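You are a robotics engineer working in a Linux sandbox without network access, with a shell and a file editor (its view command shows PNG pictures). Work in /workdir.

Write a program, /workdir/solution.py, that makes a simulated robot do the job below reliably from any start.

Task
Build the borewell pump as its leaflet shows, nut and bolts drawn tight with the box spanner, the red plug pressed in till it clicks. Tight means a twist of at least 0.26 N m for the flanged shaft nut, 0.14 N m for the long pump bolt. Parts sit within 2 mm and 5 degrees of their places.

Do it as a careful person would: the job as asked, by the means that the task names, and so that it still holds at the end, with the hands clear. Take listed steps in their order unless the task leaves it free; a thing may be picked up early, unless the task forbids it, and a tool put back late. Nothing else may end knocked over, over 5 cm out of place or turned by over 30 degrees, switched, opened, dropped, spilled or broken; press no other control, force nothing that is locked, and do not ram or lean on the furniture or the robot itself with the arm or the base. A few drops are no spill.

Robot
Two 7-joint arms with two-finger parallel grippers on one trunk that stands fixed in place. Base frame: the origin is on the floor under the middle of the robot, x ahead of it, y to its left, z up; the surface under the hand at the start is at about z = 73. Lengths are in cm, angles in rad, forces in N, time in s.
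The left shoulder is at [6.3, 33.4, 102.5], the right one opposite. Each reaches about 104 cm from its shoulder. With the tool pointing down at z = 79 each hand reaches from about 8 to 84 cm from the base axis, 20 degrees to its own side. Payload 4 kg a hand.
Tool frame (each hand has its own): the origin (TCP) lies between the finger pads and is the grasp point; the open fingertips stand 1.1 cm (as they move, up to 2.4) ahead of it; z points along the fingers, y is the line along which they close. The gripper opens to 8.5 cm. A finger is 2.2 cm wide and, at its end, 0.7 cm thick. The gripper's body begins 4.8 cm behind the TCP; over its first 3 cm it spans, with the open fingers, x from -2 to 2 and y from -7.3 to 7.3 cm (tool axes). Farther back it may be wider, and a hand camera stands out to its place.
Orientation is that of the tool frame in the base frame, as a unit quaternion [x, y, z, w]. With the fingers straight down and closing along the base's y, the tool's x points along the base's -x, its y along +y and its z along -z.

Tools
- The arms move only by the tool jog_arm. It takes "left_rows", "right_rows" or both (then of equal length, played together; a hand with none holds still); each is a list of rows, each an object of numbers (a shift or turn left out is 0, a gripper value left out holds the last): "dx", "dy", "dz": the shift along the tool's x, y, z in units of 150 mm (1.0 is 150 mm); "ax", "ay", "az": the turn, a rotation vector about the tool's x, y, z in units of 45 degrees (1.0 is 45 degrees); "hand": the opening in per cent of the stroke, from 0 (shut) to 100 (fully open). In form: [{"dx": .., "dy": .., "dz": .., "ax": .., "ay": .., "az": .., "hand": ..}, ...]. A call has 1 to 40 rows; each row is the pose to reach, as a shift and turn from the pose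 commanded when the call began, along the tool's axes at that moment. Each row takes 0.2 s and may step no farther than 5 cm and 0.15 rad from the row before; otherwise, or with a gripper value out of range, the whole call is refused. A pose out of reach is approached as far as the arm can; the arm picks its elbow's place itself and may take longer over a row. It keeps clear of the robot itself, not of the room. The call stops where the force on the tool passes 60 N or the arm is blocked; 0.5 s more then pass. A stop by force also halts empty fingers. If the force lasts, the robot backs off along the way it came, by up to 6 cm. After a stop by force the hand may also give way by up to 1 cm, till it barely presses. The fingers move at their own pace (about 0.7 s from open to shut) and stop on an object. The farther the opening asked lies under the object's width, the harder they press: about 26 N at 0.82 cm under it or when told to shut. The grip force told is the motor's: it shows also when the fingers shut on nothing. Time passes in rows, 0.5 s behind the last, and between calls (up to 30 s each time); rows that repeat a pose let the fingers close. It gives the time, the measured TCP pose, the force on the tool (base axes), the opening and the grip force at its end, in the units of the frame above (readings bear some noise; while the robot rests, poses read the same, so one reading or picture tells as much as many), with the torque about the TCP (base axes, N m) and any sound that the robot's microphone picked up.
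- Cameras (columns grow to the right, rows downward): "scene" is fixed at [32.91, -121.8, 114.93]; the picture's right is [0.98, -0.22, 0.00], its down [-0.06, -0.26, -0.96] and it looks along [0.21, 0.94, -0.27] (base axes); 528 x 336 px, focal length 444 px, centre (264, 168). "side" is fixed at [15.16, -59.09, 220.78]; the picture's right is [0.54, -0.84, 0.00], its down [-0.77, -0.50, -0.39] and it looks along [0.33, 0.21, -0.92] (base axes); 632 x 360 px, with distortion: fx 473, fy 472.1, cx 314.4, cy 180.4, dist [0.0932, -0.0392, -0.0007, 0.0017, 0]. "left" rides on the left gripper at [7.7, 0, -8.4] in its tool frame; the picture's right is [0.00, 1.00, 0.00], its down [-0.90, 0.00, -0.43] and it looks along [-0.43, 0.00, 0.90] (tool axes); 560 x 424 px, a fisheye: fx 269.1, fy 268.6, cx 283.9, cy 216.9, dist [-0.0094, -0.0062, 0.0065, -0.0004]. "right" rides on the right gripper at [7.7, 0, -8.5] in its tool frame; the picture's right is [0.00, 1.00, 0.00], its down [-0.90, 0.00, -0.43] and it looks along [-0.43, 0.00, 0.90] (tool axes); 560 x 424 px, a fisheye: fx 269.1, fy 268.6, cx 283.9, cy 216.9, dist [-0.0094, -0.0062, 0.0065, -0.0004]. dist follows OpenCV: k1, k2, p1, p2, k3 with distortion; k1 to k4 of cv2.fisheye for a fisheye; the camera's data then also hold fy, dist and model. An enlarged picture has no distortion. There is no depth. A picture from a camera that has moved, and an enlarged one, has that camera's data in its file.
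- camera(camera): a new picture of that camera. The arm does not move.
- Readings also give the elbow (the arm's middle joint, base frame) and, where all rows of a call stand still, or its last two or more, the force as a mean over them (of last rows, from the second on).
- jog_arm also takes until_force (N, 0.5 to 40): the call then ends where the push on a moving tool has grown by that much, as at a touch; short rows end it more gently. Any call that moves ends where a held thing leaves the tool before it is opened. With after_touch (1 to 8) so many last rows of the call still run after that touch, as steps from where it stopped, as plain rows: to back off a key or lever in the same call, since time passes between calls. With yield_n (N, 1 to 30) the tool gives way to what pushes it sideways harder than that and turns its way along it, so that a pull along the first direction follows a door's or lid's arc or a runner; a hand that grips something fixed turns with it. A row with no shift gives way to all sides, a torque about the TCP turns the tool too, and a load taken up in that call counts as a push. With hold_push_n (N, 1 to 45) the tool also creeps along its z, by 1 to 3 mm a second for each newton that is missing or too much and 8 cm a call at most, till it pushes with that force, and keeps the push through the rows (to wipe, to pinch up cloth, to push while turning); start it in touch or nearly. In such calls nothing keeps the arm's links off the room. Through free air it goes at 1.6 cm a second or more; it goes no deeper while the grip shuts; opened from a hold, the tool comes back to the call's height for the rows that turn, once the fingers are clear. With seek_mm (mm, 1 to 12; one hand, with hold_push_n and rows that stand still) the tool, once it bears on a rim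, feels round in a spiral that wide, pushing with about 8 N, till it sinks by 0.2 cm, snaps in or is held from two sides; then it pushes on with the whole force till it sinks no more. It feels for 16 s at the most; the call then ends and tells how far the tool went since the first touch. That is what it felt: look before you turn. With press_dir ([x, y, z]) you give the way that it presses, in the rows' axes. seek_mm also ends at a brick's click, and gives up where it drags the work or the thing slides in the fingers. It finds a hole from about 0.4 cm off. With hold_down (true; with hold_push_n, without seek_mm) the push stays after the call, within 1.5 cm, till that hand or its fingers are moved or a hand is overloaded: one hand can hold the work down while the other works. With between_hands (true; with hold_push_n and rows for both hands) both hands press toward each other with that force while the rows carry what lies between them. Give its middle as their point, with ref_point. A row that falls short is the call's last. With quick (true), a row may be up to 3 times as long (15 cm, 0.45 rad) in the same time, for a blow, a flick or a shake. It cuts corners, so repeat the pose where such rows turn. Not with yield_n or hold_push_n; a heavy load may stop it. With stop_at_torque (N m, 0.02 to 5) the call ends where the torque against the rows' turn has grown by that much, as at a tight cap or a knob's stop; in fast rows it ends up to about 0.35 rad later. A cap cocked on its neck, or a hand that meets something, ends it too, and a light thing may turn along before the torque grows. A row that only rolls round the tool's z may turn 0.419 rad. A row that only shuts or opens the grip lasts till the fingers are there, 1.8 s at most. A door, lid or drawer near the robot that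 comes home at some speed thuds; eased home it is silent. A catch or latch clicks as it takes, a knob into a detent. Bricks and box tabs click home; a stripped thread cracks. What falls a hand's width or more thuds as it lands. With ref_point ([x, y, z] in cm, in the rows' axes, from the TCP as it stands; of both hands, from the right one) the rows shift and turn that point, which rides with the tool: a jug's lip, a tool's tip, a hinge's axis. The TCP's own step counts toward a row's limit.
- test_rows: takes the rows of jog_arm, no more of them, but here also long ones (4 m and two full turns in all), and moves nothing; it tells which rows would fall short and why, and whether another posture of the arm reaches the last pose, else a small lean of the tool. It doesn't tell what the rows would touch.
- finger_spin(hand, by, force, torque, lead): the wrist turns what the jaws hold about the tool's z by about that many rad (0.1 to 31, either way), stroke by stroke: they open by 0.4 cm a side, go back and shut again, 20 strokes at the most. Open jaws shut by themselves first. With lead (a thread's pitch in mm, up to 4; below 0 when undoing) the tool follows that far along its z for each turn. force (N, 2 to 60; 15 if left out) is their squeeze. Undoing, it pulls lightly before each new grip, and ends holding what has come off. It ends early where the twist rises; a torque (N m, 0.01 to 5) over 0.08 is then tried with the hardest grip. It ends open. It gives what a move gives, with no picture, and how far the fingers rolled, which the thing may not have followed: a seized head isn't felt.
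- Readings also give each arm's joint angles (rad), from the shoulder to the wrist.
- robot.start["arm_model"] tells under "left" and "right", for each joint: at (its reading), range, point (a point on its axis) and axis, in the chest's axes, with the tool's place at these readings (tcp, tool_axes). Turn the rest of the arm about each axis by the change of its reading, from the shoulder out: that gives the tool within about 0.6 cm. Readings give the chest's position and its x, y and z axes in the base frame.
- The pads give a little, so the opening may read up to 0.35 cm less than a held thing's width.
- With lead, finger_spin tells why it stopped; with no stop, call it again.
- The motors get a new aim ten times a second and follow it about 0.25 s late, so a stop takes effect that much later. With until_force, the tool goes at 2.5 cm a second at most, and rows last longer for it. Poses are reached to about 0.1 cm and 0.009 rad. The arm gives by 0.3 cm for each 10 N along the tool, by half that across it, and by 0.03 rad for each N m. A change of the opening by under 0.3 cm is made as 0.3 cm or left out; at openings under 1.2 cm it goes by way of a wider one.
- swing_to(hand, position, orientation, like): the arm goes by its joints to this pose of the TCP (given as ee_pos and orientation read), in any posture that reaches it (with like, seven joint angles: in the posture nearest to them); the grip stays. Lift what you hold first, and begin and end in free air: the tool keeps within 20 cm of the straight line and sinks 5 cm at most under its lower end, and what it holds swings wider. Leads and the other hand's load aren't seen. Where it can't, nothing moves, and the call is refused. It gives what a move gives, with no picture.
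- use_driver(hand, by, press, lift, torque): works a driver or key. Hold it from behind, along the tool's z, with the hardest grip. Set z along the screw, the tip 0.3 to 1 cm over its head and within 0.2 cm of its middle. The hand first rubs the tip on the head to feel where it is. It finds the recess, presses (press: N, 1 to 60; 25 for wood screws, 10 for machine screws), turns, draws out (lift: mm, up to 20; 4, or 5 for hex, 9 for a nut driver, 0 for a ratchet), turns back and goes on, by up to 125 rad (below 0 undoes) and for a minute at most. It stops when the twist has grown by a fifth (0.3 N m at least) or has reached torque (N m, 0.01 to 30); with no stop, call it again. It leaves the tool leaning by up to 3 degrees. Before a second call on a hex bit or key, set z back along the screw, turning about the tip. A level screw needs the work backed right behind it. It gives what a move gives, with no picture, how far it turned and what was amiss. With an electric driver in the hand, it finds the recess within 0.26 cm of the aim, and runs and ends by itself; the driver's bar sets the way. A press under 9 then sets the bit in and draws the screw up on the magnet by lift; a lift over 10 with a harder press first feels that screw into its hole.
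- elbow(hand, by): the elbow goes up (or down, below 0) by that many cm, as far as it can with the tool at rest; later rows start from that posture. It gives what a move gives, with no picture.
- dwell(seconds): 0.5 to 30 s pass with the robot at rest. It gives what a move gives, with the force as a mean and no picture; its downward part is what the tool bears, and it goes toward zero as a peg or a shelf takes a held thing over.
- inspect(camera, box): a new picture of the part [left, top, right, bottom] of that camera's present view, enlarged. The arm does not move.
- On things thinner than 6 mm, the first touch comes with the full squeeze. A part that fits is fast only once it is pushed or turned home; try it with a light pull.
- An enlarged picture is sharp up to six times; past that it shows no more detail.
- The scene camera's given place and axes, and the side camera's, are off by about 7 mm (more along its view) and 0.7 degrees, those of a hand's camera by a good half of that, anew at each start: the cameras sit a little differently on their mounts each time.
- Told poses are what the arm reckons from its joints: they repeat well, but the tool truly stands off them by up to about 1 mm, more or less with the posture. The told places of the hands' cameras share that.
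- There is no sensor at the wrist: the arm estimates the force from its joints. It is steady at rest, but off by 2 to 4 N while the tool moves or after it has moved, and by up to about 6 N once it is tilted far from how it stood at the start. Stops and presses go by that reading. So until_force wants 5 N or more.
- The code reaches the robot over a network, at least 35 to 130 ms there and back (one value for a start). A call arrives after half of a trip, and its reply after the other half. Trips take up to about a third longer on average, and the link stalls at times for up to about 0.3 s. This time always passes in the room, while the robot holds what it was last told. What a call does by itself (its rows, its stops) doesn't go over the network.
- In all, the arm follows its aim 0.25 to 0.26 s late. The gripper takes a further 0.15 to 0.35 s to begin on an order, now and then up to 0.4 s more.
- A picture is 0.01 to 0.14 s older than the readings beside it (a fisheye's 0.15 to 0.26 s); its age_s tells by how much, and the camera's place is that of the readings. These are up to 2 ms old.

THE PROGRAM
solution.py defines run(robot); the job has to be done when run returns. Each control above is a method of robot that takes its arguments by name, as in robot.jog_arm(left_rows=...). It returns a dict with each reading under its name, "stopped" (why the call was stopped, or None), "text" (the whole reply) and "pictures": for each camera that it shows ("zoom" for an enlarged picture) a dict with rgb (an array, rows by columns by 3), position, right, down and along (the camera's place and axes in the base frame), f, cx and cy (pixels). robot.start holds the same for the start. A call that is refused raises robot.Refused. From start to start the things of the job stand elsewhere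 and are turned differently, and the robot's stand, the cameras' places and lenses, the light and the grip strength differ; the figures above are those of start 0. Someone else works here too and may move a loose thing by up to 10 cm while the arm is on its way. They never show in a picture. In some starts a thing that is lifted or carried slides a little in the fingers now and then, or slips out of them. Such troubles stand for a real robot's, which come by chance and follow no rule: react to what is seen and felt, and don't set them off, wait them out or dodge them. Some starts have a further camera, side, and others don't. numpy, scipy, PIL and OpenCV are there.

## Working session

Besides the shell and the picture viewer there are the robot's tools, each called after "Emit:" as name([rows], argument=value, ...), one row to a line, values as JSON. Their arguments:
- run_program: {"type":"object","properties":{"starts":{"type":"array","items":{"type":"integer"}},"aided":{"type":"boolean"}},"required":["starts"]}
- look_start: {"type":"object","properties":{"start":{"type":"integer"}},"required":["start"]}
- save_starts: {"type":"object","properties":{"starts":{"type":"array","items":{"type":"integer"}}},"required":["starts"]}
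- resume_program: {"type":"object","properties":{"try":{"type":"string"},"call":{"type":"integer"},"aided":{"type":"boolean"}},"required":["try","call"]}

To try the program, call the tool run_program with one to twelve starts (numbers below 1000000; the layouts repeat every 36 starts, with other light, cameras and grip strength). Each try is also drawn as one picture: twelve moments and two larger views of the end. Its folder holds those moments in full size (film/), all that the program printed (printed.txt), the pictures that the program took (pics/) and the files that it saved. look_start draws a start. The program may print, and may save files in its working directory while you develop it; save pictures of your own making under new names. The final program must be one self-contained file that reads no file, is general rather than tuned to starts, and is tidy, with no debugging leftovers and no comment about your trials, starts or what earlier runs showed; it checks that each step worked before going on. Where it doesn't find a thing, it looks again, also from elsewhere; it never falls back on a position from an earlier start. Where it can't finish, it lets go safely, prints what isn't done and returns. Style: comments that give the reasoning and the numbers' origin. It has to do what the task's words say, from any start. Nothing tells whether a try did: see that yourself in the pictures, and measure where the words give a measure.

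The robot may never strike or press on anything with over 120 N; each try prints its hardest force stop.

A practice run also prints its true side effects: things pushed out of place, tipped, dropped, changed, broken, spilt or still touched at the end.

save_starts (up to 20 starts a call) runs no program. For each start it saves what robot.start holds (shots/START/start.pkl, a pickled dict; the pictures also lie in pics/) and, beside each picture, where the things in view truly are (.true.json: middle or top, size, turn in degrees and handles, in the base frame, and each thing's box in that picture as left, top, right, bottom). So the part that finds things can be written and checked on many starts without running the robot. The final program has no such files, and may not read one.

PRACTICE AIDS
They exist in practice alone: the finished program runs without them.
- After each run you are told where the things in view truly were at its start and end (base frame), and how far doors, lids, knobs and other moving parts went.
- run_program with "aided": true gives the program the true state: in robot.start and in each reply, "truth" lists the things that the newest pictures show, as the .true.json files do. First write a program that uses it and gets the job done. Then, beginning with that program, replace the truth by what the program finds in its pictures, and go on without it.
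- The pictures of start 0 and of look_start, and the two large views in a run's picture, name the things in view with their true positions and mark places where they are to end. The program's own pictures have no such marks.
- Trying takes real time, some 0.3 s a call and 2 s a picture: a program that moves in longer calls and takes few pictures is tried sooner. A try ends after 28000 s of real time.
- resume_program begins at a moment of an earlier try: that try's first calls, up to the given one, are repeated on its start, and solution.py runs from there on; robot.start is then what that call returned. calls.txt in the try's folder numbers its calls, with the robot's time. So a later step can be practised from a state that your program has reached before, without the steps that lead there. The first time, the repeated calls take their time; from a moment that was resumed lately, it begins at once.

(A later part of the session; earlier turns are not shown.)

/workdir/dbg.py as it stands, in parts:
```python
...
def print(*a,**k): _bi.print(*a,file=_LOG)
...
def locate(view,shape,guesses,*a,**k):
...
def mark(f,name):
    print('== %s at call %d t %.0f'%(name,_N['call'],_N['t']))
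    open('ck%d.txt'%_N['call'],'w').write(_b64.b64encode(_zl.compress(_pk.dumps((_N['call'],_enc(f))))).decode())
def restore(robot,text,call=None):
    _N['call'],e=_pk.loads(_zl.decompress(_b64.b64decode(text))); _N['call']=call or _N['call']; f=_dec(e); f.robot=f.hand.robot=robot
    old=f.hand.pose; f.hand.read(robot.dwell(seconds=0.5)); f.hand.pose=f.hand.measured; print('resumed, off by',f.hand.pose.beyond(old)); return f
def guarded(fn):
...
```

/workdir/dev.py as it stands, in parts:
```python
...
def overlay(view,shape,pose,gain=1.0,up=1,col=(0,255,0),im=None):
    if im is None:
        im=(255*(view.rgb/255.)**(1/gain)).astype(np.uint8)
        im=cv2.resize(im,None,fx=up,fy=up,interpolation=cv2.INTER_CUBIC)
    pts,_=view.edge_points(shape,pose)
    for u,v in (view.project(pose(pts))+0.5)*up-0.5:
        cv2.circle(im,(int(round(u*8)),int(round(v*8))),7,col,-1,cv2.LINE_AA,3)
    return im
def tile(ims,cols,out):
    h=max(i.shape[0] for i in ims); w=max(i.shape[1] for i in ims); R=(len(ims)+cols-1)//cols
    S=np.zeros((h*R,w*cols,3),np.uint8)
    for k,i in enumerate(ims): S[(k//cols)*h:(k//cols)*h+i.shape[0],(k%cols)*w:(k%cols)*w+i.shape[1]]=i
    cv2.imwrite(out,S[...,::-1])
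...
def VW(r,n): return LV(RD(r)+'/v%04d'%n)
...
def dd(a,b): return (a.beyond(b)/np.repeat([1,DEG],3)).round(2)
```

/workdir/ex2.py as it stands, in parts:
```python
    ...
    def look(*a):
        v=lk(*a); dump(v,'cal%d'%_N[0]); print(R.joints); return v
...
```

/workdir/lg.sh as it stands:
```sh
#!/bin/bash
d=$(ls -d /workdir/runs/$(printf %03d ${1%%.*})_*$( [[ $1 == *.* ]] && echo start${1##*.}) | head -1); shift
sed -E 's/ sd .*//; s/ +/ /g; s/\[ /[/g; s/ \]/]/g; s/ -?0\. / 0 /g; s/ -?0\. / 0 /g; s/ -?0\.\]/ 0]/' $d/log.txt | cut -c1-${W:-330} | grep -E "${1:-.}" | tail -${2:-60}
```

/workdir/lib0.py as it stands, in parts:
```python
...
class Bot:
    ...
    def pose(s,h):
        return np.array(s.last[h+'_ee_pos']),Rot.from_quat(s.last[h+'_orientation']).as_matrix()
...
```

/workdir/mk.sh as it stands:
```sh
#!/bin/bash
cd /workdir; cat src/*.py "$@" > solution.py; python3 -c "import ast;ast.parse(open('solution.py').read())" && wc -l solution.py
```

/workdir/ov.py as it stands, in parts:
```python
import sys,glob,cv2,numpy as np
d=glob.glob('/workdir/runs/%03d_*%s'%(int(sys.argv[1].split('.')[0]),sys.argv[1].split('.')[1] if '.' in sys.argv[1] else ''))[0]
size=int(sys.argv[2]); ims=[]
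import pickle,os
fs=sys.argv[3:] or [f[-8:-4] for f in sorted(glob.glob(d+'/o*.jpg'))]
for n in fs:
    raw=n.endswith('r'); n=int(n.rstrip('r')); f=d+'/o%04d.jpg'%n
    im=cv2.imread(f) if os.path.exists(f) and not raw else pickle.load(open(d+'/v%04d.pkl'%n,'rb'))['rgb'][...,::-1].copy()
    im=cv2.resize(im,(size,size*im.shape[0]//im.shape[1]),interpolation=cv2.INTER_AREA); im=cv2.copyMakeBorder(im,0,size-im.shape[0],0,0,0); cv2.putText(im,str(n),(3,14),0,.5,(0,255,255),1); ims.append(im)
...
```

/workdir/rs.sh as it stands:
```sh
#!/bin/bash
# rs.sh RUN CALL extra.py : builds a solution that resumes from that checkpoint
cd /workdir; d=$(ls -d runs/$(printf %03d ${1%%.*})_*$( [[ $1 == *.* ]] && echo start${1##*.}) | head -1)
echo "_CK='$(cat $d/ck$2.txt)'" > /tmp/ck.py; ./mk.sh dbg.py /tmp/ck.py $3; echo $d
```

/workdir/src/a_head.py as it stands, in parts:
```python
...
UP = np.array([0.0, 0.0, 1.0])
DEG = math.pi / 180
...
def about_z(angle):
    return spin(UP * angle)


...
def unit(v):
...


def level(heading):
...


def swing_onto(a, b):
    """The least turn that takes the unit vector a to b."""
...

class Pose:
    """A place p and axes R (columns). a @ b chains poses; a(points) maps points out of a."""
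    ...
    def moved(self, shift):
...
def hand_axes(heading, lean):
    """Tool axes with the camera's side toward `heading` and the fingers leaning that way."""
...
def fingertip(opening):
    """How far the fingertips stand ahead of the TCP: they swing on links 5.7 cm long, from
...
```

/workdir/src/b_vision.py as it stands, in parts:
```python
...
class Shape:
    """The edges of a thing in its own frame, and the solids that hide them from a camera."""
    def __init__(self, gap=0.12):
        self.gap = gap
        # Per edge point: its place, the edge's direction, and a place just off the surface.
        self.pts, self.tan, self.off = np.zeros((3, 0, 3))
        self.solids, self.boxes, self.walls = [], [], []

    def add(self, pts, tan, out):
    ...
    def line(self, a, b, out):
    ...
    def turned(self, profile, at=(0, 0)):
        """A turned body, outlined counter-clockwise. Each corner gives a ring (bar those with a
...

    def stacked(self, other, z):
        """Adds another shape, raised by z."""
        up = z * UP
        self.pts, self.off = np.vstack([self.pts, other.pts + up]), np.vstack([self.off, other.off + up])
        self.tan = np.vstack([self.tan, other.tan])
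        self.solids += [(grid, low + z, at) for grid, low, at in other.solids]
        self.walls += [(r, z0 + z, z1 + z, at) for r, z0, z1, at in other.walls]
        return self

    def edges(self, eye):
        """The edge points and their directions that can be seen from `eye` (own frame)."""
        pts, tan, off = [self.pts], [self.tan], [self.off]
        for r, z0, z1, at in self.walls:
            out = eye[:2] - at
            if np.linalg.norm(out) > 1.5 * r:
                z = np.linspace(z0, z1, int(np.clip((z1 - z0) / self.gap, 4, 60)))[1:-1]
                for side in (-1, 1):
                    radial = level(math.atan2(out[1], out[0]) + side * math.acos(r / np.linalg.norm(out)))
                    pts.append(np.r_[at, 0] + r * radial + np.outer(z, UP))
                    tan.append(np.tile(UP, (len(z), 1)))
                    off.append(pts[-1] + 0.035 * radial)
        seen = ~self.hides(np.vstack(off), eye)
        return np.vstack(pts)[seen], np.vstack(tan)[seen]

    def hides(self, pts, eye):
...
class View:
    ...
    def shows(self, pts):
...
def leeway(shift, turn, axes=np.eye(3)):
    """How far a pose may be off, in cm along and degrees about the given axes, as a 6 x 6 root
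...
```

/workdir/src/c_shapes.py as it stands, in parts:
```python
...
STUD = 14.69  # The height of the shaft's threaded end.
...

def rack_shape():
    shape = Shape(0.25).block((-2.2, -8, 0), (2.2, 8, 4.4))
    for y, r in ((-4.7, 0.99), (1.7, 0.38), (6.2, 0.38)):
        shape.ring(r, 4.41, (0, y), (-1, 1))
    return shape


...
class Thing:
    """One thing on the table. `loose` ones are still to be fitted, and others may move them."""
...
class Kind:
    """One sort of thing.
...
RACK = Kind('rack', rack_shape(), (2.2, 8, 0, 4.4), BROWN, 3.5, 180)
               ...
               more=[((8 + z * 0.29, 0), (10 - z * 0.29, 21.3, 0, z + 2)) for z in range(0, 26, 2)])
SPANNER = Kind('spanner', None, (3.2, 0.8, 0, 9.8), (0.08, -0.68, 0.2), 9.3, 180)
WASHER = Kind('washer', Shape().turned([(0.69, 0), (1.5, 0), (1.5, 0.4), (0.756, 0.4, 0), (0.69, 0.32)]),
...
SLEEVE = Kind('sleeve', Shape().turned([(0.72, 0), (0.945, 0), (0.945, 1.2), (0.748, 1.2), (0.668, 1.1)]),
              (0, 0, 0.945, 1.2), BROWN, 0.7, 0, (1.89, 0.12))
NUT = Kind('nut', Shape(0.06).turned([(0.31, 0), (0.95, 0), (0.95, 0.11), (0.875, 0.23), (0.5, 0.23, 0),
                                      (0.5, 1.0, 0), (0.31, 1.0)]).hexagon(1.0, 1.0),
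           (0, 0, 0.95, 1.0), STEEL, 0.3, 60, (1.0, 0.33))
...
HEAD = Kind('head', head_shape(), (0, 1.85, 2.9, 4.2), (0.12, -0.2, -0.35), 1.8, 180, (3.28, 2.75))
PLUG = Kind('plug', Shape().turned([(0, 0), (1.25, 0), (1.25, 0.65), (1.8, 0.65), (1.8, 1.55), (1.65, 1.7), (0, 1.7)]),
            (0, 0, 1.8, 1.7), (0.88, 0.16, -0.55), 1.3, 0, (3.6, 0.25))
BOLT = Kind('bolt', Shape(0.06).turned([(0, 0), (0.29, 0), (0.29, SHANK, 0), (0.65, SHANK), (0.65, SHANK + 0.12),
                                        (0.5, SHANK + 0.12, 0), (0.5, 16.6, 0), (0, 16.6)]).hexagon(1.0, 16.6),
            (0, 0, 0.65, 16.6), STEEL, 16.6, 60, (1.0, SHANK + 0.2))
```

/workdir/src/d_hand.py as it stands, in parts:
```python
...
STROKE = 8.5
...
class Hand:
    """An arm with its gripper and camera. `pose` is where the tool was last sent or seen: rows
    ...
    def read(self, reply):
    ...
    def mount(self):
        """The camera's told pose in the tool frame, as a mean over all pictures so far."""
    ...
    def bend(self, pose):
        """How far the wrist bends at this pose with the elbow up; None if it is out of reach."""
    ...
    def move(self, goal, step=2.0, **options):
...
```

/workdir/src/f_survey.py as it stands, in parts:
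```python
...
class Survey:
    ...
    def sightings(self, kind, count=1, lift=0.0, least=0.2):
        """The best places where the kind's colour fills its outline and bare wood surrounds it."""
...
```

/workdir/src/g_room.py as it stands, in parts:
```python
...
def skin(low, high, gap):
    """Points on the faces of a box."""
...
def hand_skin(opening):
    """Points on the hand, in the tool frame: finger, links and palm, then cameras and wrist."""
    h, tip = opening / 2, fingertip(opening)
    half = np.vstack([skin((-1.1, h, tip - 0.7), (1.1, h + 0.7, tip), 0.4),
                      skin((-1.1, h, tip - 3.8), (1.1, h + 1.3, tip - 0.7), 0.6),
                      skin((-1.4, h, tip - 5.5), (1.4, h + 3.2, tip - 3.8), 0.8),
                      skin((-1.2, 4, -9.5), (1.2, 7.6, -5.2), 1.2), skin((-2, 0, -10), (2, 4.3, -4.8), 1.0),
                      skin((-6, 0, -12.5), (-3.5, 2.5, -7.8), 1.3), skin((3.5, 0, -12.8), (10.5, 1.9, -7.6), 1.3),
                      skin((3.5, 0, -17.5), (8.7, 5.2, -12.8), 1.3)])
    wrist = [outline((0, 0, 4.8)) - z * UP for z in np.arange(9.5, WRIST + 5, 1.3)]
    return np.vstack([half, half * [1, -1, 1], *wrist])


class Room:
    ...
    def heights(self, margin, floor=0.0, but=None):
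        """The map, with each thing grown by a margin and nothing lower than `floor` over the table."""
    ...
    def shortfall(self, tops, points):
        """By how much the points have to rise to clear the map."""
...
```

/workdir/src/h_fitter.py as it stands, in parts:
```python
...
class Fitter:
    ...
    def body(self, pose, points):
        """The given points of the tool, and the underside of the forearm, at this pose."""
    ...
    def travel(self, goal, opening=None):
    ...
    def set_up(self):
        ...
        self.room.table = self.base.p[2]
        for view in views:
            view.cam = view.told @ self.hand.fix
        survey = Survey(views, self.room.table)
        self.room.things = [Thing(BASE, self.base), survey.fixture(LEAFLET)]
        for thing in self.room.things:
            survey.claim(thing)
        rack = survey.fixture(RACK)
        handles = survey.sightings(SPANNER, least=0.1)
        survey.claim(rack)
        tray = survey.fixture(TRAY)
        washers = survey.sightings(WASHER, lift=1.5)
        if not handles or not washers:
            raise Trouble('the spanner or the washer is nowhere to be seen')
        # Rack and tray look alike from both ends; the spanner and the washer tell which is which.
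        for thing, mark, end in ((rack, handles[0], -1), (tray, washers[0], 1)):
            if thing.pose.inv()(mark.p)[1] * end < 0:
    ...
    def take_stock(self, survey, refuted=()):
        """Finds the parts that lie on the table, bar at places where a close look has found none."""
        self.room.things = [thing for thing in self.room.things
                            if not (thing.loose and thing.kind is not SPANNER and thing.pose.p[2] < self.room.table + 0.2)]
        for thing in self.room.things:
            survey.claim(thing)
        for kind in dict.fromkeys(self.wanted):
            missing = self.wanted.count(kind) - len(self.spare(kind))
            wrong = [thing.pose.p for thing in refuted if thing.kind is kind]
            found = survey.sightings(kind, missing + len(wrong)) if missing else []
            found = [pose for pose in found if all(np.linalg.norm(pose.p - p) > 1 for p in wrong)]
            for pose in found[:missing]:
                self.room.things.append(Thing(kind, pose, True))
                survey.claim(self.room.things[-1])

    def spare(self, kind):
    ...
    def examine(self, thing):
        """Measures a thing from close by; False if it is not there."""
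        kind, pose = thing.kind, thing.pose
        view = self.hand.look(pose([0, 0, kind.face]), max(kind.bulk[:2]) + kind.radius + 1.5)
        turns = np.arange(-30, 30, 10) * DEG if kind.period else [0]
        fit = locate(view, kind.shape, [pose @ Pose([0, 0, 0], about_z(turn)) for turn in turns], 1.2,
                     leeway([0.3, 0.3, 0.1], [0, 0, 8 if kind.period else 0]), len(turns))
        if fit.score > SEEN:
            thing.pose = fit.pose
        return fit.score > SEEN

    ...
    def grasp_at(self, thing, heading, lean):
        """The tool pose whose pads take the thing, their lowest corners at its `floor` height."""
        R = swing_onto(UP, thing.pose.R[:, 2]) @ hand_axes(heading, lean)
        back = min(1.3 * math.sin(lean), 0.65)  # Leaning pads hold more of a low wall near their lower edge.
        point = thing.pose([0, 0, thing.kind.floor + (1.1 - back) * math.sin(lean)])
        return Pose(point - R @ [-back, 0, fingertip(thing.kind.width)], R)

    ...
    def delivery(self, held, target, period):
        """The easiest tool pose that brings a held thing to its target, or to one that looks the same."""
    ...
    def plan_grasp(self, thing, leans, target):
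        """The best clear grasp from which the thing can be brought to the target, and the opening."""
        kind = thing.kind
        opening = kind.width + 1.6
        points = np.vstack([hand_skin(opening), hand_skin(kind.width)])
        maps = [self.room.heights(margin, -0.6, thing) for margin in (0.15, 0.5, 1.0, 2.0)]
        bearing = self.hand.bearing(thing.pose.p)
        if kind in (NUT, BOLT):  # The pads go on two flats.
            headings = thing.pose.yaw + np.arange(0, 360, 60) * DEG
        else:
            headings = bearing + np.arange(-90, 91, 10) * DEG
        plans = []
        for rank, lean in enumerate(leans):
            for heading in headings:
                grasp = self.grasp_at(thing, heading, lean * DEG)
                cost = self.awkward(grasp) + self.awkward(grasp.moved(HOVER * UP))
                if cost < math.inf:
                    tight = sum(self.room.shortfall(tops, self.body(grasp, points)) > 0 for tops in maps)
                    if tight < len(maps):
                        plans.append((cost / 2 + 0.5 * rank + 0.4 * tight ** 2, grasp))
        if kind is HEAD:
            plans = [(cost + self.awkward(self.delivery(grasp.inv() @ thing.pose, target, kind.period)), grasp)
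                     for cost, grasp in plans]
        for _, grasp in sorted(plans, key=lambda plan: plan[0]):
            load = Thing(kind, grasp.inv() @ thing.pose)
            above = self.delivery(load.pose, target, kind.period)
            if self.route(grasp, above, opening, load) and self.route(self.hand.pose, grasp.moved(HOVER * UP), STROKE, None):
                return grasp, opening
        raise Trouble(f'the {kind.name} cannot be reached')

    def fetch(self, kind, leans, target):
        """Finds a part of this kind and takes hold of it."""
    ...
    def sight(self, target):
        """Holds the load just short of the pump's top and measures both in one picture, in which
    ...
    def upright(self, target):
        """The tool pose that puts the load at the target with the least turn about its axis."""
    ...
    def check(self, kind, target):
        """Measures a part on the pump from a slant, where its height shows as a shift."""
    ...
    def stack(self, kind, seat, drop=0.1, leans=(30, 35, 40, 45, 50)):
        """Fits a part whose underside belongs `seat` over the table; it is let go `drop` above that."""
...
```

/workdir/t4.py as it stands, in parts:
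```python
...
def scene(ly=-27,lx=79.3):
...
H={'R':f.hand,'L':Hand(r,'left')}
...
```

Emit:
resume_program(try="014_start7", call=201)

```text
start 7: the program ran to its end; ended at 604 s after 35 calls; force stops 0; side effects: none; picture: runs/016_start7/film.png
truly, at the start (base frame, cm): fibre thrust washer middle [63.7, -3.8, 74.7], turned -90.0 degrees; black stage impeller middle [64.7, 12.1, 74.0], turned 105.0 degrees; cream diffuser bowl middle [60.8, -40.7, 74.2], turned -102.0 degrees; black stage impeller middle [66.9, -17.1, 74.0], turned 158.0 degrees; cream diffuser bowl middle [70.9, -27.1, 74.2], turned 176.0 degrees; black stage impeller middle [51.8, -38.5, 74.0], turned 42.0 degrees; cream diffuser bowl middle [69.4, -40.6, 74.2], turned -176.0 degrees; black stage impeller middle [41.2, -29.0, 74.0], turned -38.0 degrees; cream diffuser bowl middle [51.0, -62.2, 74.2], turned 0.0 degrees; bronze shaft sleeve middle [46.5, -4.6, 73.6], turned 11.0 degrees; grey valve body middle [73.4, -61.7, 74.9], turned -15.0 degrees; blue valve poppet middle [41.8, 3.2, 74.3], turned 63.0 degrees; brass discharge head middle [49.5, -49.7, 75.1], turned -76.0 degrees; flanged shaft nut middle [63.6, -8.4, 74.7], turned -95.0 degrees; long pump bolt middle [71.8, 4.5, 81.7], turned -90.0 degrees; long pump bolt middle [72.2, 0.4, 81.7], turned -90.0 degrees
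truly, at the end (base frame, cm): black stage impeller middle [57.5, -25.0, 84.6], turned 147.0 degrees; cream diffuser bowl middle [57.6, -25.0, 80.8], turned -87.0 degrees; cream diffuser bowl middle [57.6, -24.9, 84.8], turned -179.0 degrees; cream diffuser bowl middle [57.5, -25.0, 82.8], turned -162.0 degrees; cream diffuser bowl middle [57.6, -25.0, 78.8], turned 41.0 degrees; bronze shaft sleeve middle [57.5, -25.0, 86.2], turned -16.0 degrees; grey valve body middle [73.4, -61.7, 74.9], turned -15.0 degrees; blue valve poppet middle [41.8, 3.2, 74.3], turned 63.0 degrees; brass discharge head middle [49.5, -49.7, 75.1], turned -76.0 degrees; flanged shaft nut middle [57.5, -25.0, 87.5], turned -94.0 degrees; long pump bolt middle [71.8, 4.5, 81.7], turned -90.0 degrees; long pump bolt middle [72.2, 0.4, 81.7], turned -90.0 degrees; red dust plug middle [36.7, -45.8, 73.9], turned 15.0 degrees; yellow box spanner middle [72.0, -6.1, 78.2], turned 0.0 degrees; borewell pump leaflet middle [88.0, -21.9, 86.3], turned -89.0 degrees
```

```bash
cd /workdir && W=700 ./lg.sh 16; python3 ov.py 16 315 $(ls runs/016_start7/v0*.pkl | sed -E 's/.*v0*([0-9]+).pkl/\1/' | tail -8)
```

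```text
resumed, off by [0.088 -0.086 1.918 -0.002 -0.001 -0.012]
 #205 examine SLEEVE 0.69 d [0.01 -0.05 -0.06 0 0 0]
 #211 sight SLEEVE 0.71 d [-0.07 -0.02 0.01 0.11 -0.5 0]
 #211 sight pump 0.42 d [0.07 0.03 -0.02 0 0 0]
 #217 check pump 0.45 d [0.04 0.03 0.07 0 0 0]
 #217 check SLEEVE 0.80 d [-0.06 -0.01 -0.2 0.91 -0.38 0]
 #220 examine NUT 0.54 d [-0.05 0.07 -0.04 0 0 -4.09]
w 1.0
 #226 sight NUT 0.70 d [-0.13 0.12 0.15 -1.65 1.05 -0.11]
 #226 sight pump 0.36 d [0.07 0.06 0.11 0 0 0]
held [0.049 -0.005 2.752] 178.43428399719588
F [-2.6 -1.4 -2.4] [0.1 -0.46 0.01]
True [0.046 -0.005 14.463] [-5.2 -1.2 -0.9]
== nut on stud at call 230 t 496
 #231 t544 finger_spin {'hand': 'right', 'by': 12.6, 'lead': 1.0} | fingers rolled: 12.601 strokes: 5 F [-1.1, 0.6, -2.8] T [-0.08, -0.22, 0.03] w 1.65
[0.068 0.002 14.2] [0.424 0.635 0.464 1.508 -0.333 1.047 -2.018]
 #234 t603 finger_spin {'hand': 'right', 'by': 12.6, 'lead': 1.0} | fingers rolled: 12.601 strokes: 5 F [-1.3, -4.1, -2.9] T [0.48, -0.34, 0.13] w 1.73
[0.022 -0.029 14.03] [0.456 0.646 0.522 1.515 -0.377 1.051 -2.019]
== spun at call 236 t 604
```

View /workdir/v/a.png

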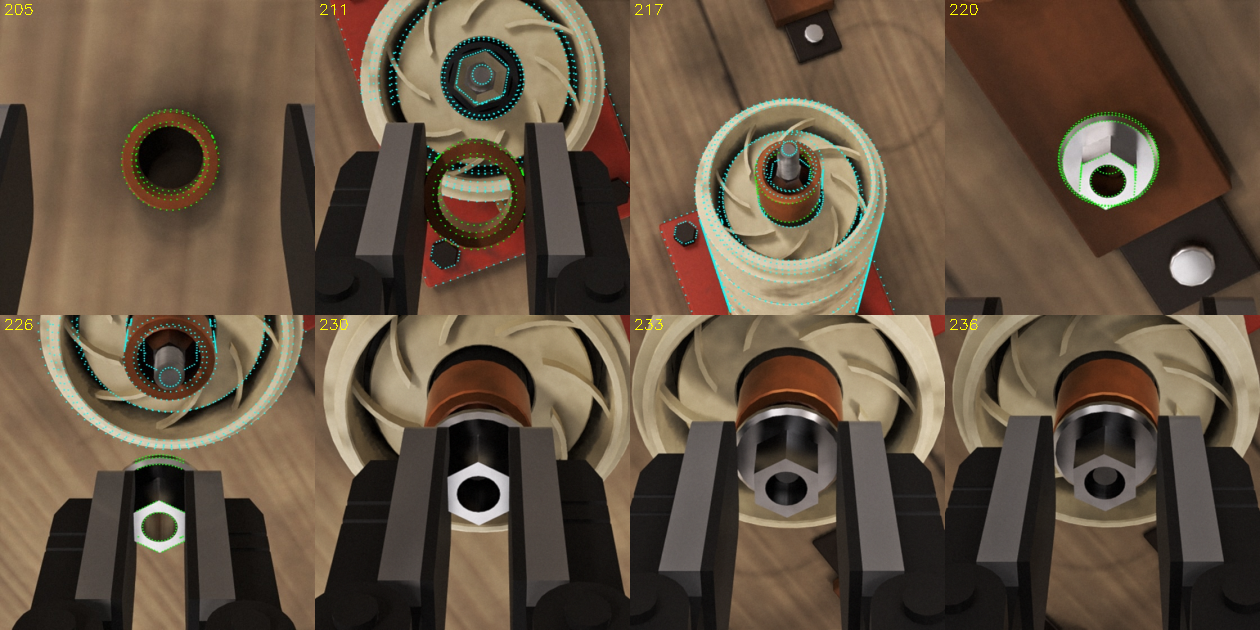

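```bash
cd /workdir && cat > ex3.py <<'E'
@guarded
def run(robot):
    f=restore(robot,_CK,201); h=f.hand; f.stack(SLEEVE,12.6,0.3)
    f.fetch(NUT,(0,),f.base@Pose([0,0,f.top+.8])); print('w',h.width)
    goal=f.upright(f.sight(f.base@Pose([0,0,STUD-0.3])))
    h.move(goal.moved((h.pose.p[2]-goal.p[2])*UP),1.0)
    print(h.move(goal,0.1,until_force=6),(h.measured@f.load.pose).p-f.base.p,h.force)
    for i in range(3):
        rep=h.read(robot.finger_spin(hand='right',by=31,lead=1.0,torque=0.05)); h.pose=h.measured; print((h.measured@f.load.pose).p-f.base.p,h.joints)
        if rep['stopped']: break
    h.look(f.base([0,0,STUD]),2.5); f.load=None
    mark(f,'spun')
    sp=f.spare(SPANNER)[0]; c=sp.pose([0,0,8])
    seen=set()
    for hd,ln,d in ((0,25,20),(60,45,18),(80,60,20),(20,60,20)):
        R=hand_axes(hd*DEG,ln*DEG); cam=R@h.mount.R; t=Pose(c-d*cam[:,2]-R@h.mount.p,R)
        try: f.travel(t,STROKE)
        except Trouble as e: print(e); continue
        h.look(c,5)
        for t in robot.camera(camera='right').get('truth',[]):
            if t['name'] not in seen and any(w in t['name'] for w in('spanner','nut','plug','leaflet')): seen.add(t['name']); print(t)
E
./rs.sh 14 186 ex3.py
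```

```text
1190 solution.py
runs/014_start7
```

Emit:
resume_program(try="014_start7", call=201, aided=true)

```text
start 7: the program ran to its end; ended at 685 s after 48 calls; force stops 0; side effects: none; picture: runs/017_start7/film.png
truly, at the start (base frame, cm): fibre thrust washer middle [63.7, -3.8, 74.7], turned -90.0 degrees; black stage impeller middle [64.7, 12.1, 74.0], turned 105.0 degrees; cream diffuser bowl middle [60.8, -40.7, 74.2], turned -102.0 degrees; black stage impeller middle [66.9, -17.1, 74.0], turned 158.0 degrees; cream diffuser bowl middle [70.9, -27.1, 74.2], turned 176.0 degrees; black stage impeller middle [51.8, -38.5, 74.0], turned 42.0 degrees; cream diffuser bowl middle [69.4, -40.6, 74.2], turned -176.0 degrees; black stage impeller middle [41.2, -29.0, 74.0], turned -38.0 degrees; cream diffuser bowl middle [51.0, -62.2, 74.2], turned 0.0 degrees; bronze shaft sleeve middle [46.5, -4.6, 73.6], turned 11.0 degrees; grey valve body middle [73.4, -61.7, 74.9], turned -15.0 degrees; blue valve poppet middle [41.8, 3.2, 74.3], turned 63.0 degrees; brass discharge head middle [49.5, -49.7, 75.1], turned -76.0 degrees; flanged shaft nut middle [63.6, -8.4, 74.7], turned -95.0 degrees; long pump bolt middle [71.8, 4.5, 81.7], turned -90.0 degrees; long pump bolt middle [72.2, 0.4, 81.7], turned -90.0 degrees
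truly, at the end (base frame, cm): black stage impeller middle [57.5, -25.0, 84.6], turned 147.0 degrees; cream diffuser bowl middle [57.6, -25.0, 80.8], turned -87.0 degrees; cream diffuser bowl middle [57.6, -24.9, 84.8], turned -179.0 degrees; cream diffuser bowl middle [57.5, -25.0, 82.8], turned -162.0 degrees; cream diffuser bowl middle [57.6, -25.0, 78.8], turned 41.0 degrees; bronze shaft sleeve middle [57.5, -25.0, 86.2], turned -13.0 degrees; grey valve body middle [73.4, -61.7, 74.9], turned -15.0 degrees; blue valve poppet middle [41.8, 3.2, 74.3], turned 63.0 degrees; brass discharge head middle [49.5, -49.7, 75.1], turned -76.0 degrees; flanged shaft nut middle [57.5, -25.0, 87.3], turned -81.0 degrees; long pump bolt middle [71.8, 4.5, 81.7], turned -90.0 degrees; long pump bolt middle [72.2, 0.4, 81.7], turned -90.0 degrees; red dust plug middle [36.7, -45.8, 73.9], turned 15.0 degrees; yellow box spanner middle [72.0, -6.1, 78.2], turned 0.0 degrees; borewell pump leaflet middle [88.0, -21.9, 86.3], turned -89.0 degrees
```

```bash
cd /workdir && W=600 ./lg.sh 17 . 12; python3 ov.py 17 420 $(ls runs/017_start7/v0*.pkl | sed -E 's/.*v0*([0-9]+).pkl/\1/' | tail -5)
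```

```text
True [0.003 -0.011 14.388] [-1.2 -2. -1.8]
 #229 t556 finger_spin {'hand': 'right', 'by': 31, 'lead': 1.0, 'torque': 0.05} | fingers rolled: 16.93 strokes: 6 F [-2.0, -1.1, -1.8] T [0.1, -0.54, 0.09] w 1.65
[0.005 0.047 14.227] [0.606 0.712 0.805 1.513 -0.571 1.136 -3.012]
 #230 t627 finger_spin {'hand': 'right', 'by': 31, 'lead': 1.0, 'torque': 0.05} | fingers rolled: 15.708 strokes: 6 F [-1.2, -1.4, -2.0] T [0.04, -0.18, 0.12] w 1.65
[0.041 0.002 14.077] [0.613 0.719 0.822 1.517 -0.588 1.138 -3.004]
 #231 t664 finger_spin {'hand': 'right', 'by': 31, 'lead': 1.0, 'torque': 0.05} | fingers rolled: 4.73 strokes: 4 stopped: the twist at the wrist rose to the torque asked for F [-2.6, -1.9, -2.2] T [0.3, -0.51, 0.0] w 1.65
[0.009 0.044 14.048] [0.257 0.616 0.202 1.499 -0.173 1.019 -0.895]
== spun at call 233 t 665
{'name': 'flanged shaft nut', 'centre': [57.5, -25.0, 87.3], 'size': [1.9, 1.9, 1.0], 'yaw': -81.0, 'tilt': 0, 'foot_top_z': [86.8, 87.8]}
{'name': 'red dust plug', 'centre': [36.7, -45.8, 73.9], 'size': [3.6, 3.6, 1.8], 'yaw': 15.0, 'tilt': 0, 'foot_top_z': [73.0, 74.8]}
{'name': 'yellow box spanner', 'centre': [72.0, -6.1, 78.2], 'size': [6.4, 1.7, 9.6], 'yaw': 0.0, 'tilt': 0, 'foot_top_z': [73.4, 83.0], 'handles': [[72.0, -6.1, 82.1]]}
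{'name': 'borewell pump leaflet', 'centre': [88.0, -21.9, 86.3], 'size': [42.0, 19.3, 26.5], 'yaw': -89.0, 'tilt': 0, 'foot_top_z': [73.0, 99.5]}
```

View /workdir/v/a.png

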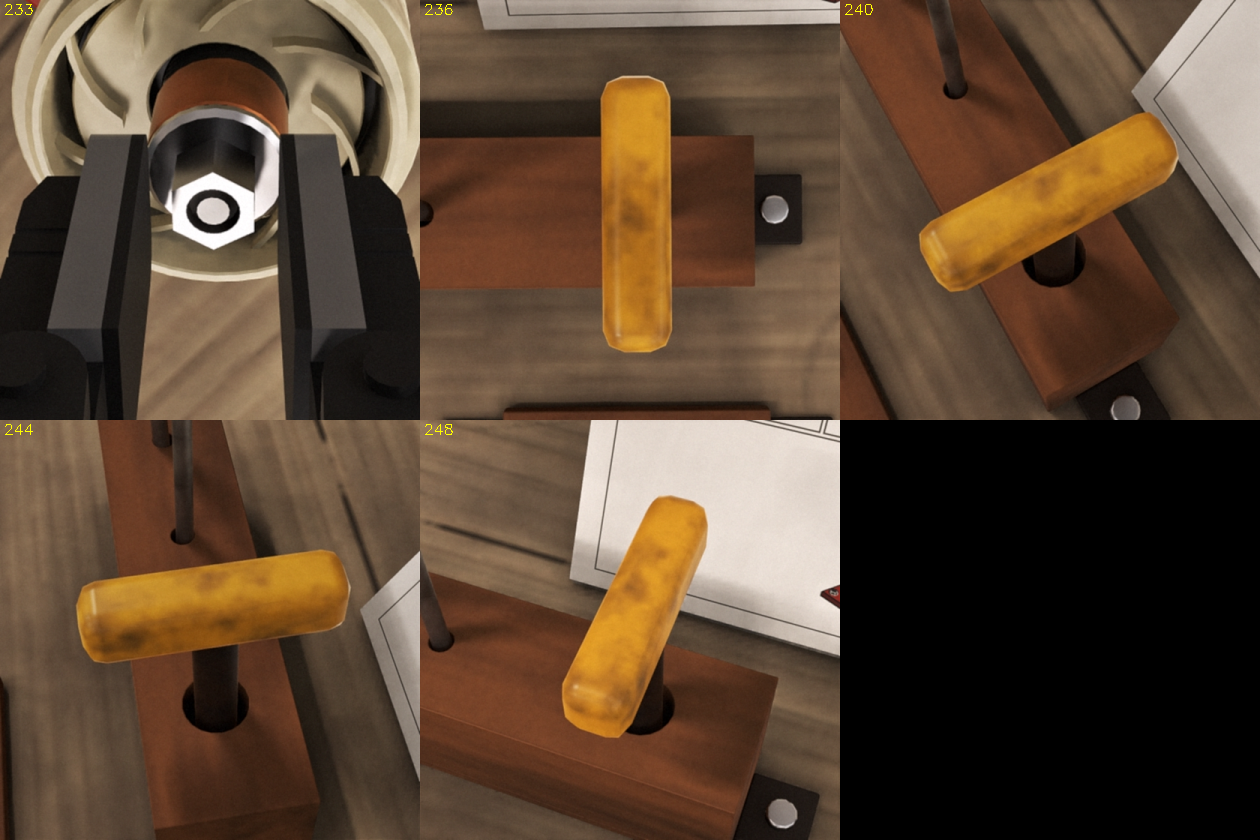

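```bash
cd /workdir && python3 - <<'E'
s=open('src/c_shapes.py').read()
s=s.replace("def rack_shape():",'''def spanner_shape():
    """The socket, and the handle as a box that lies just within its rounded edges."""
    shape = Shape(0.1).turned([(0.55, 0, 0), (0.85, 0), (0.85, 1.5), (0.7, 1.5, 0), (0.7, 7.8, 0), (0.55, 7.8, 0)])
    shape.boxes.append((np.array([-3.1, -0.75, 7.95]), np.array([3.1, 0.75, 9.45])))
    for side in (-1, 1):
        shape.line((-2.8, 0.8 * side, 9.0), (2.8, 0.8 * side, 9.0), (0, side, 0))
        for z, out in ((8.15, (side, 0, -1)), (9.25, (side, 0, 1))):
            shape.line((3.2 * side, -0.45, z), (3.2 * side, 0.45, z), out)
    return shape


def rack_shape():''')
s=s.replace("SPANNER = Kind('spanner', None, (3.2, 0.8, 0, 9.8), (0.08, -0.68, 0.2), 9.3, 180)","SPANNER = Kind('spanner', spanner_shape(), (3.2, 0.8, 0, 9.6), (0.08, -0.68, 0.2), 8.9, 180, (1.6, 6.0))")
s=s.replace("(1.8, 1.55), (1.65, 1.7), (0, 1.7)]),\n            (0, 0, 1.8, 1.7)","(1.8, 1.6), (1.65, 1.75), (0, 1.75)]),\n            (0, 0, 1.8, 1.75)")
open('src/c_shapes.py','w').write(s)
s=open('src/h_fitter.py').read()
s=s.replace("handles = survey.sightings(SPANNER, least=0.1)","handles = survey.sightings(SPANNER, lift=0.4, least=0.1)")
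s=s.replace("if not (thing.loose and thing.kind is not SPANNER and thing.pose.p[2]","if not (thing.loose and thing.pose.p[2]")
s=s.replace('''        if kind in (NUT, BOLT):  # The pads go on two flats.
            headings = thing.pose.yaw + np.arange(0, 360, 60) * DEG''','''        if kind in (NUT, BOLT, SPANNER):  # The pads go on two flats.
            headings = thing.pose.yaw + np.arange(0, 6.2, kind.period)''')
open('src/h_fitter.py','w').write(s)
E
python3 - <<'E'
from dev import *
ims=[]
for n in (236,240,244,248):
    v=VW(17,n); g=Pose([71.95,-6.1,73.4]); f=locate(v,SPANNER.shape,[g],.6,leeway([.3,.3,.05],[0,0,5])); print(f.score,dd(f.pose,g))
    ims.append(cv2.resize(overlay(v,SPANNER.shape,f.pose),(315,315),interpolation=cv2.INTER_AREA))
tile(ims,4,'v/a.png')
E
cat > ex3.py <<'E'
@guarded
def run(robot):
    f=restore(robot,_CK,201); h=f.hand; f.stack(SLEEVE,12.6,0.3)
    f.fetch(NUT,(0,),f.base@Pose([0,0,f.top+.8])); print('w',h.width)
    goal=f.upright(f.sight(f.base@Pose([0,0,STUD-0.3])))
    h.move(goal.moved((h.pose.p[2]-goal.p[2])*UP),1.0)
    print(h.move(goal,0.1,until_force=6),(h.measured@f.load.pose).p-f.base.p,h.force)
    for i in range(4):
        rep=h.read(robot.finger_spin(hand='right',by=31,lead=1.0,torque=0.05)); h.pose=h.measured; print((h.measured@f.load.pose).p-f.base.p,h.joints,list(rep))
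        if 'twist' in rep['text']: break
    f.load=None; f.room.things.append(Thing(NUT,f.base@Pose([0,0,13.8]))); f.top=14.8
    f.check(NUT,f.base@Pose([0,0,13.8]))
    sp=f.spare(SPANNER)[0]; sp.pose=sp.pose.moved(.4*UP)
    f.fetch(SPANNER,(5,8,11),f.base@Pose([0,0,f.top+.8])); print('w',h.width,f.load.pose.p,f.load.pose.tilt/DEG)
    tip=np.array([48,-8,103.])
    f.travel(f.delivery(f.load.pose,Pose(tip,about_z(0)),2*math.pi)); h.look(tip+4*UP,6)
    mark(f,'spanner')
    L=Hand.__new__(Hand); L.__dict__.update(h.__dict__); L.side='left'; L.read(robot.dwell(seconds=.5)); L.pose=L.measured; L.shoulder=h.shoulder*[1,-1,1]; L.mounts=[h.mount]; L.fix=Pose([0,0,0])
    for ln,d in ((80,17),(100,17)):
        R=hand_axes(-75*DEG,ln*DEG); t=Pose(tip-np.array([0,0,4 if ln>90 else 0])-(d-3)*level(-75*DEG)-R@L.mount.p*0-8*UP+0*UP,R)
        t=Pose(tip-d*level(-75*DEG)+(-1 if ln<90 else -7)*UP-R@L.mount.p,R); print(t.p)
        print(L.move(t,3),L.pose.p); v=L.look(tip+1*UP,2.5)
E
./rs.sh 14 186 ex3.py
```

```text
0.6380429123901348 [-0.03  0.    0.01  0.    0.   -0.04]
0.23828723405114702 [ 0.38  0.46  0.01  0.    0.   -0.18]
0.1877276288101524 [ 0.02 -0.7  -0.01  0.    0.    0.13]
0.27880712765190213 [-0.01  0.12 -0.    0.    0.   -2.12]
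1202 solution.py
runs/014_start7
```

View /workdir/v/a.png

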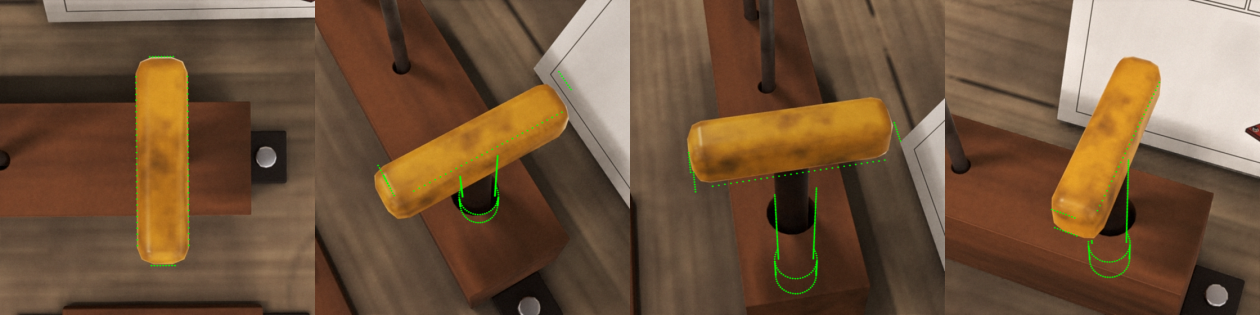

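```bash
cd /workdir && python3 - <<'E'
s=open('src/c_shapes.py').read()
a=s.index("def spanner_shape"); b=s.index("def rack_shape")
s=s[:a]+'''def spanner_shape():
    shape = Shape(0.1).turned([(0.55, 0, 0), (0.85, 0), (0.85, 1.5), (0.7, 1.5, 0), (0.7, 7.8, 0), (0.55, 7.8, 0)])
    return shape.lump((0, 0, 8.7), (3.2, 0.8, 0.9), 0.33)


'''+s[b:]
open('src/c_shapes.py','w').write(s)
s=open('src/b_vision.py').read()
s=s.replace("self.solids, self.boxes, self.walls = [], [], []","self.solids, self.boxes, self.walls, self.lumps = [], [], [], []")
s=s.replace("    def stacked(self",'''    def lump(self, middle, half, bevel):
        """A box with bevelled edges, of which only the outline shows."""
        signs = np.stack(np.meshgrid(*[(-1, 1)] * 3), -1).reshape(-1, 1, 3)
        self.lumps.append((middle + signs * (np.array(half) - bevel * (1 - np.eye(3)))).reshape(-1, 3))
        self.boxes.append((np.subtract(middle, half) + bevel / 2 + 0.02, np.add(middle, half) - bevel / 2 - 0.02))
        return self

    def stacked(self''')
s=s.replace('''        seen = ~self.hides(np.vstack(off), eye)
''','''        for corners in self.lumps:
            rays = (corners - eye) @ swing_onto(UP, unit(corners.mean(0) - eye))
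            rim = corners[cv2.convexHull(np.float32(rays[:, :2] / rays[:, 2:]), returnPoints=False).ravel()]
            for a, b in zip(rim, np.roll(rim, 1, axis=0)):
                pts.append(np.linspace(a, b, int(np.linalg.norm(b - a) / self.gap) + 2)[1:-1])
                tan.append(np.tile(unit(b - a), (len(pts[-1]), 1)))
                off.append(pts[-1])
        seen = ~self.hides(np.vstack(off), eye)
''')
open('src/b_vision.py','w').write(s)
s=open('src/h_fitter.py').read()
s=s.replace("        turns = np.arange(-30, 30, 10) * DEG if kind.period","        view.screen = RACK.shape, self.rack\n        turns = np.arange(-30, 30, 10) * DEG if kind.period")
open('src/h_fitter.py','w').write(s)
s=open('dbg.py').read()
s=s.replace("f.robot=f.hand.robot=robot\n","f.robot=f.hand.robot=robot; f.pump.__dict__.setdefault('lumps',[])\n")
open('dbg.py','w').write(s)
E
python3 - <<'E'
from dev import *
ims=[]
for c in (.25,.33,.4,.3):
  sh=Shape(0.1).turned([(0.55, 0, 0), (0.85, 0), (0.85, 1.5), (0.7, 1.5, 0), (0.7, 7.8, 0), (0.55, 7.8, 0)]).lump((0, 0, 8.7), (3.2, 0.8, 0.9), c); ims=[]
  for n in (236,240,244,248):
    v=VW(17,n); v.screen=RACK.shape,Pose([71.96,-1.46,73.03]); g=Pose([71.95,-6.1,73.4]); f=locate(v,sh,[g],.6,leeway([.3,.3,.05],[0,0,5])); print(c,'%.2f'%f.score,dd(f.pose,g)[[0,1,5]],end=' ')
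    ims.append(cv2.resize(overlay(v,sh,f.pose),(315,315),interpolation=cv2.INTER_AREA))
  print()
tile(ims,4,'v/a.png')
E
./rs.sh 14 186 ex3.py
```

```text
0.25 0.78 [-0.1   0.   -0.05] 0.25 0.47 [-0.17 -0.09  0.02] 0.25 0.44 [-0.13 -0.1   0.01] 0.25 0.45 [-0.62 -0.08 -0.15] 
0.33 0.80 [-0.02  0.   -0.05] 0.33 0.45 [-0.16 -0.06  0.01] 0.33 0.58 [ 0.1  -0.    0.01] 0.33 0.28 [-0.39  0.   -0.94] 
0.4 0.88 [-0.01  0.   -0.05] 0.4 0.42 [-0.    0.02  0.01] 0.4 0.47 [ 0.06 -0.04 -0.12] 0.4 0.44 [-0.04  0.01  0.16] 
0.3 0.78 [ 0.02  0.   -0.05] 0.3 0.45 [-0.16 -0.07  0.01] 0.3 0.37 [-0.12  0.01 -0.66] 0.3 0.40 [-0.28  0.03  0.07] 
1211 solution.py
runs/014_start7
```

Emit:
resume_program(try="014_start7", call=201)

```text
start 7: the program ran to its end; ended at 673 s after 33 calls; force stops 0; side effects: none; picture: runs/018_start7/film.png
truly, at the start (base frame, cm): fibre thrust washer middle [63.7, -3.8, 74.7], turned -90.0 degrees; black stage impeller middle [64.7, 12.1, 74.0], turned 105.0 degrees; cream diffuser bowl middle [60.8, -40.7, 74.2], turned -102.0 degrees; black stage impeller middle [66.9, -17.1, 74.0], turned 158.0 degrees; cream diffuser bowl middle [70.9, -27.1, 74.2], turned 176.0 degrees; black stage impeller middle [51.8, -38.5, 74.0], turned 42.0 degrees; cream diffuser bowl middle [69.4, -40.6, 74.2], turned -176.0 degrees; black stage impeller middle [41.2, -29.0, 74.0], turned -38.0 degrees; cream diffuser bowl middle [51.0, -62.2, 74.2], turned 0.0 degrees; bronze shaft sleeve middle [46.5, -4.6, 73.6], turned 11.0 degrees; grey valve body middle [73.4, -61.7, 74.9], turned -15.0 degrees; blue valve poppet middle [41.8, 3.2, 74.3], turned 63.0 degrees; brass discharge head middle [49.5, -49.7, 75.1], turned -76.0 degrees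; flanged shaft nut middle [63.6, -8.4, 74.7], turned -95.0 degrees; long pump bolt middle [71.8, 4.5, 81.7], turned -90.0 degrees; long pump bolt middle [72.2, 0.4, 81.7], turned -90.0 degrees
truly, at the end (base frame, cm): black stage impeller middle [57.5, -25.0, 84.6], turned 147.0 degrees; cream diffuser bowl middle [57.6, -25.0, 80.8], turned -87.0 degrees; cream diffuser bowl middle [57.6, -24.9, 84.8], turned -179.0 degrees; cream diffuser bowl middle [57.5, -25.0, 82.8], turned -162.0 degrees; cream diffuser bowl middle [57.6, -25.0, 78.8], turned 41.0 degrees; bronze shaft sleeve middle [57.5, -25.0, 86.2], turned -11.0 degrees; grey valve body middle [73.4, -61.7, 74.9], turned -15.0 degrees; blue valve poppet middle [41.8, 3.2, 74.3], turned 63.0 degrees; brass discharge head middle [49.5, -49.7, 75.1], turned -76.0 degrees; flanged shaft nut middle [57.5, -25.0, 87.3], turned -81.0 degrees; long pump bolt middle [71.8, 4.5, 81.7], turned -90.0 degrees; long pump bolt middle [72.2, 0.4, 81.7], turned -90.0 degrees; red dust plug middle [36.7, -45.8, 73.9], turned 15.0 degrees; yellow box spanner middle [72.0, -6.1, 78.2], turned 0.0 degrees; borewell pump leaflet middle [88.0, -21.9, 86.3], turned -89.0 degrees
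EXC Trouble('the spanner cannot be reached')
```

```bash
cd /workdir && python3 - <<'E'
s=open('src/g_room.py').read()
a=s.index("    h, tip = opening / 2"); b=s.index("    wrist = [outline")
s=s[:a]+'''    h, tip = opening / 2, fingertip(opening)
    crank = 0.58 - math.asin((h - 0.56) / 5.715)  # The outer link runs from the finger's heel to a crank.
    link = np.linspace((0, h + 2.57, tip - 5.3), (0, 3.06 + 3.17 * math.cos(crank), -9 + 3.17 * math.sin(crank)), 6)
    half = np.vstack([skin((-1.1, h, tip - 0.7), (1.1, h + 0.7, tip), 0.4),
                      skin((-1.1, h, tip - 3.8), (1.1, h + 1.3, tip - 0.7), 0.6),
                      skin((-1.4, h, tip - 5.5), (1.4, h + 3.2, tip - 3.8), 0.8),
                      *[skin(joint - (1.1, 1.8, 0.8), joint + (1.1, 0.8, 0.8), 1.2) for joint in link],
                      skin((-2, 0, -10), (2, 4.3, -4.8), 1.0), skin((-6, 0, -12.5), (-3.5, 2.5, -7.8), 1.3),
                      skin((3.5, 0, -12.8), (10.5, 1.9, -7.6), 1.3), skin((3.5, 0, -17.5), (8.7, 5.2, -12.8), 1.3)])
'''+s[b:]
open('src/g_room.py','w').write(s)
s=open('src/h_fitter.py').read()
s=s.replace("back = min(1.3 * math.sin(lean), 0.65)  #","back = np.clip(1.3 * math.sin(lean), -0.65, 0.65)  #").replace("thing.kind.floor + (1.1 - back) * math.sin(lean)]","thing.kind.floor + (1.1 - abs(back)) * abs(math.sin(lean))]")
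open('src/h_fitter.py','w').write(s)
s=open('src/c_shapes.py').read()
s=s.replace("(3.2, 0.8, 0.9), 0.33)","(3.2, 0.8, 0.9), 0.4)").replace("180, (1.6, 6.0))","180, (1.6, 6.8))")
open('src/c_shapes.py','w').write(s)
s=open('ex3.py').read()
s=s.replace("(5,8,11)","(-12,-16,-20)").replace("f.delivery(f.load.pose,Pose(tip,about_z(0)),2*math.pi)","f.delivery(f.load.pose,Pose(tip,about_z(15*DEG)),math.pi)")
open('ex3.py','w').write(s)
E
python3 - <<'E'
from t4 import *
f.hand=H['R']; print(np.array(r.start['arm_model']['right']['range']).round(2).tolist())
for off in ((0,0),(5,-5),(5,-10),(0,-5)):
  scene()
  for t in f.room.things: t.pose=t.pose.moved([*off,0])
  sp=[t for t in f.room.things if t.kind is SPANNER][0]; sp.pose=sp.pose.moved(.4*UP); maps=[f.room.heights(m,-.6,sp) for m in M]
  pts=np.vstack([hand_skin(3.2),hand_skin(1.6)]); out=[]
  for lean in (0,-5,-10,-13,-16,-20,-25):
    g=f.grasp_at(sp,179*DEG,lean*DEG); out.append((lean,f.hand.bend(g.moved(6*UP)) is not None,max([0]+[m for m,t in zip(M,maps) if f.room.shortfall(t,f.body(g,pts))<=0])))
  print(off,out)
E
./rs.sh 14 186 ex3.py
```

```text
[[-3.05, 3.05], [-2.2, 2.2], [-3.05, 3.05], [0.03, 2.53], [-3.05, 3.05], [-2.04, 2.04], [-3.05, 3.05]]
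(0, 0) [(0, False, 0), (-5, True, 0), (-10, True, 0), (-13, True, 0), (-16, True, 0), (-20, True, 0.15), (-25, True, 0.5)]
(5, -5) [(0, False, 0), (-5, False, 0), (-10, True, 0), (-13, True, 0), (-16, True, 0), (-20, True, 0.15), (-25, True, 0.5)]
(5, -10) [(0, False, 0), (-5, False, 0), (-10, True, 0), (-13, True, 0), (-16, True, 0), (-20, True, 0.15), (-25, True, 0.5)]
(0, -5) [(0, True, 0), (-5, True, 0), (-10, True, 0), (-13, True, 0), (-16, True, 0), (-20, True, 0.15), (-25, True, 0.5)]
1213 solution.py
runs/014_start7
```

```bash
cd /workdir && sed -i 's/(-12,-16,-20)/(-20,-25)/' ex3.py && ./rs.sh 14 186 ex3.py
```

```text
1213 solution.py
runs/014_start7
```

Emit:
resume_program(try="014_start7", call=201)

```text
start 7: the program ran to its end; ended at 709 s after 49 calls; force stops 0; side effects: bw spanner is still touched; picture: runs/019_start7/film.png
truly, at the start (base frame, cm): fibre thrust washer middle [63.7, -3.8, 74.7], turned -90.0 degrees; black stage impeller middle [64.7, 12.1, 74.0], turned 105.0 degrees; cream diffuser bowl middle [60.8, -40.7, 74.2], turned -102.0 degrees; black stage impeller middle [66.9, -17.1, 74.0], turned 158.0 degrees; cream diffuser bowl middle [70.9, -27.1, 74.2], turned 176.0 degrees; black stage impeller middle [51.8, -38.5, 74.0], turned 42.0 degrees; cream diffuser bowl middle [69.4, -40.6, 74.2], turned -176.0 degrees; black stage impeller middle [41.2, -29.0, 74.0], turned -38.0 degrees; cream diffuser bowl middle [51.0, -62.2, 74.2], turned 0.0 degrees; bronze shaft sleeve middle [46.5, -4.6, 73.6], turned 11.0 degrees; grey valve body middle [73.4, -61.7, 74.9], turned -15.0 degrees; blue valve poppet middle [41.8, 3.2, 74.3], turned 63.0 degrees; brass discharge head middle [49.5, -49.7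, 75.1], turned -76.0 degrees; flanged shaft nut middle [63.6, -8.4, 74.7], turned -95.0 degrees; long pump bolt middle [71.8, 4.5, 81.7], turned -90.0 degrees; long pump bolt middle [72.2, 0.4, 81.7], turned -90.0 degrees
truly, at the end (base frame, cm): black stage impeller middle [57.5, -25.0, 84.6], turned 147.0 degrees; cream diffuser bowl middle [57.6, -25.0, 80.8], turned -87.0 degrees; cream diffuser bowl middle [57.6, -24.9, 84.8], turned -179.0 degrees; cream diffuser bowl middle [57.5, -25.0, 82.8], turned -162.0 degrees; cream diffuser bowl middle [57.6, -25.0, 78.8], turned 41.0 degrees; bronze shaft sleeve middle [57.5, -25.0, 86.2], turned -13.0 degrees; grey valve body middle [73.4, -61.7, 74.9], turned -15.0 degrees; blue valve poppet middle [41.8, 3.2, 74.3], turned 63.0 degrees; brass discharge head middle [49.5, -49.7, 75.1], turned -76.0 degrees; flanged shaft nut middle [57.5, -25.0, 87.3], turned -82.0 degrees; long pump bolt middle [71.8, 4.5, 81.7], turned -90.0 degrees; long pump bolt middle [72.2, 0.4, 81.7], turned -90.0 degrees; red dust plug middle [36.7, -45.8, 73.9], turned 15.0 degrees; yellow box spanner middle [48.1, -8.0, 107.7], turned 15.0 degrees
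```

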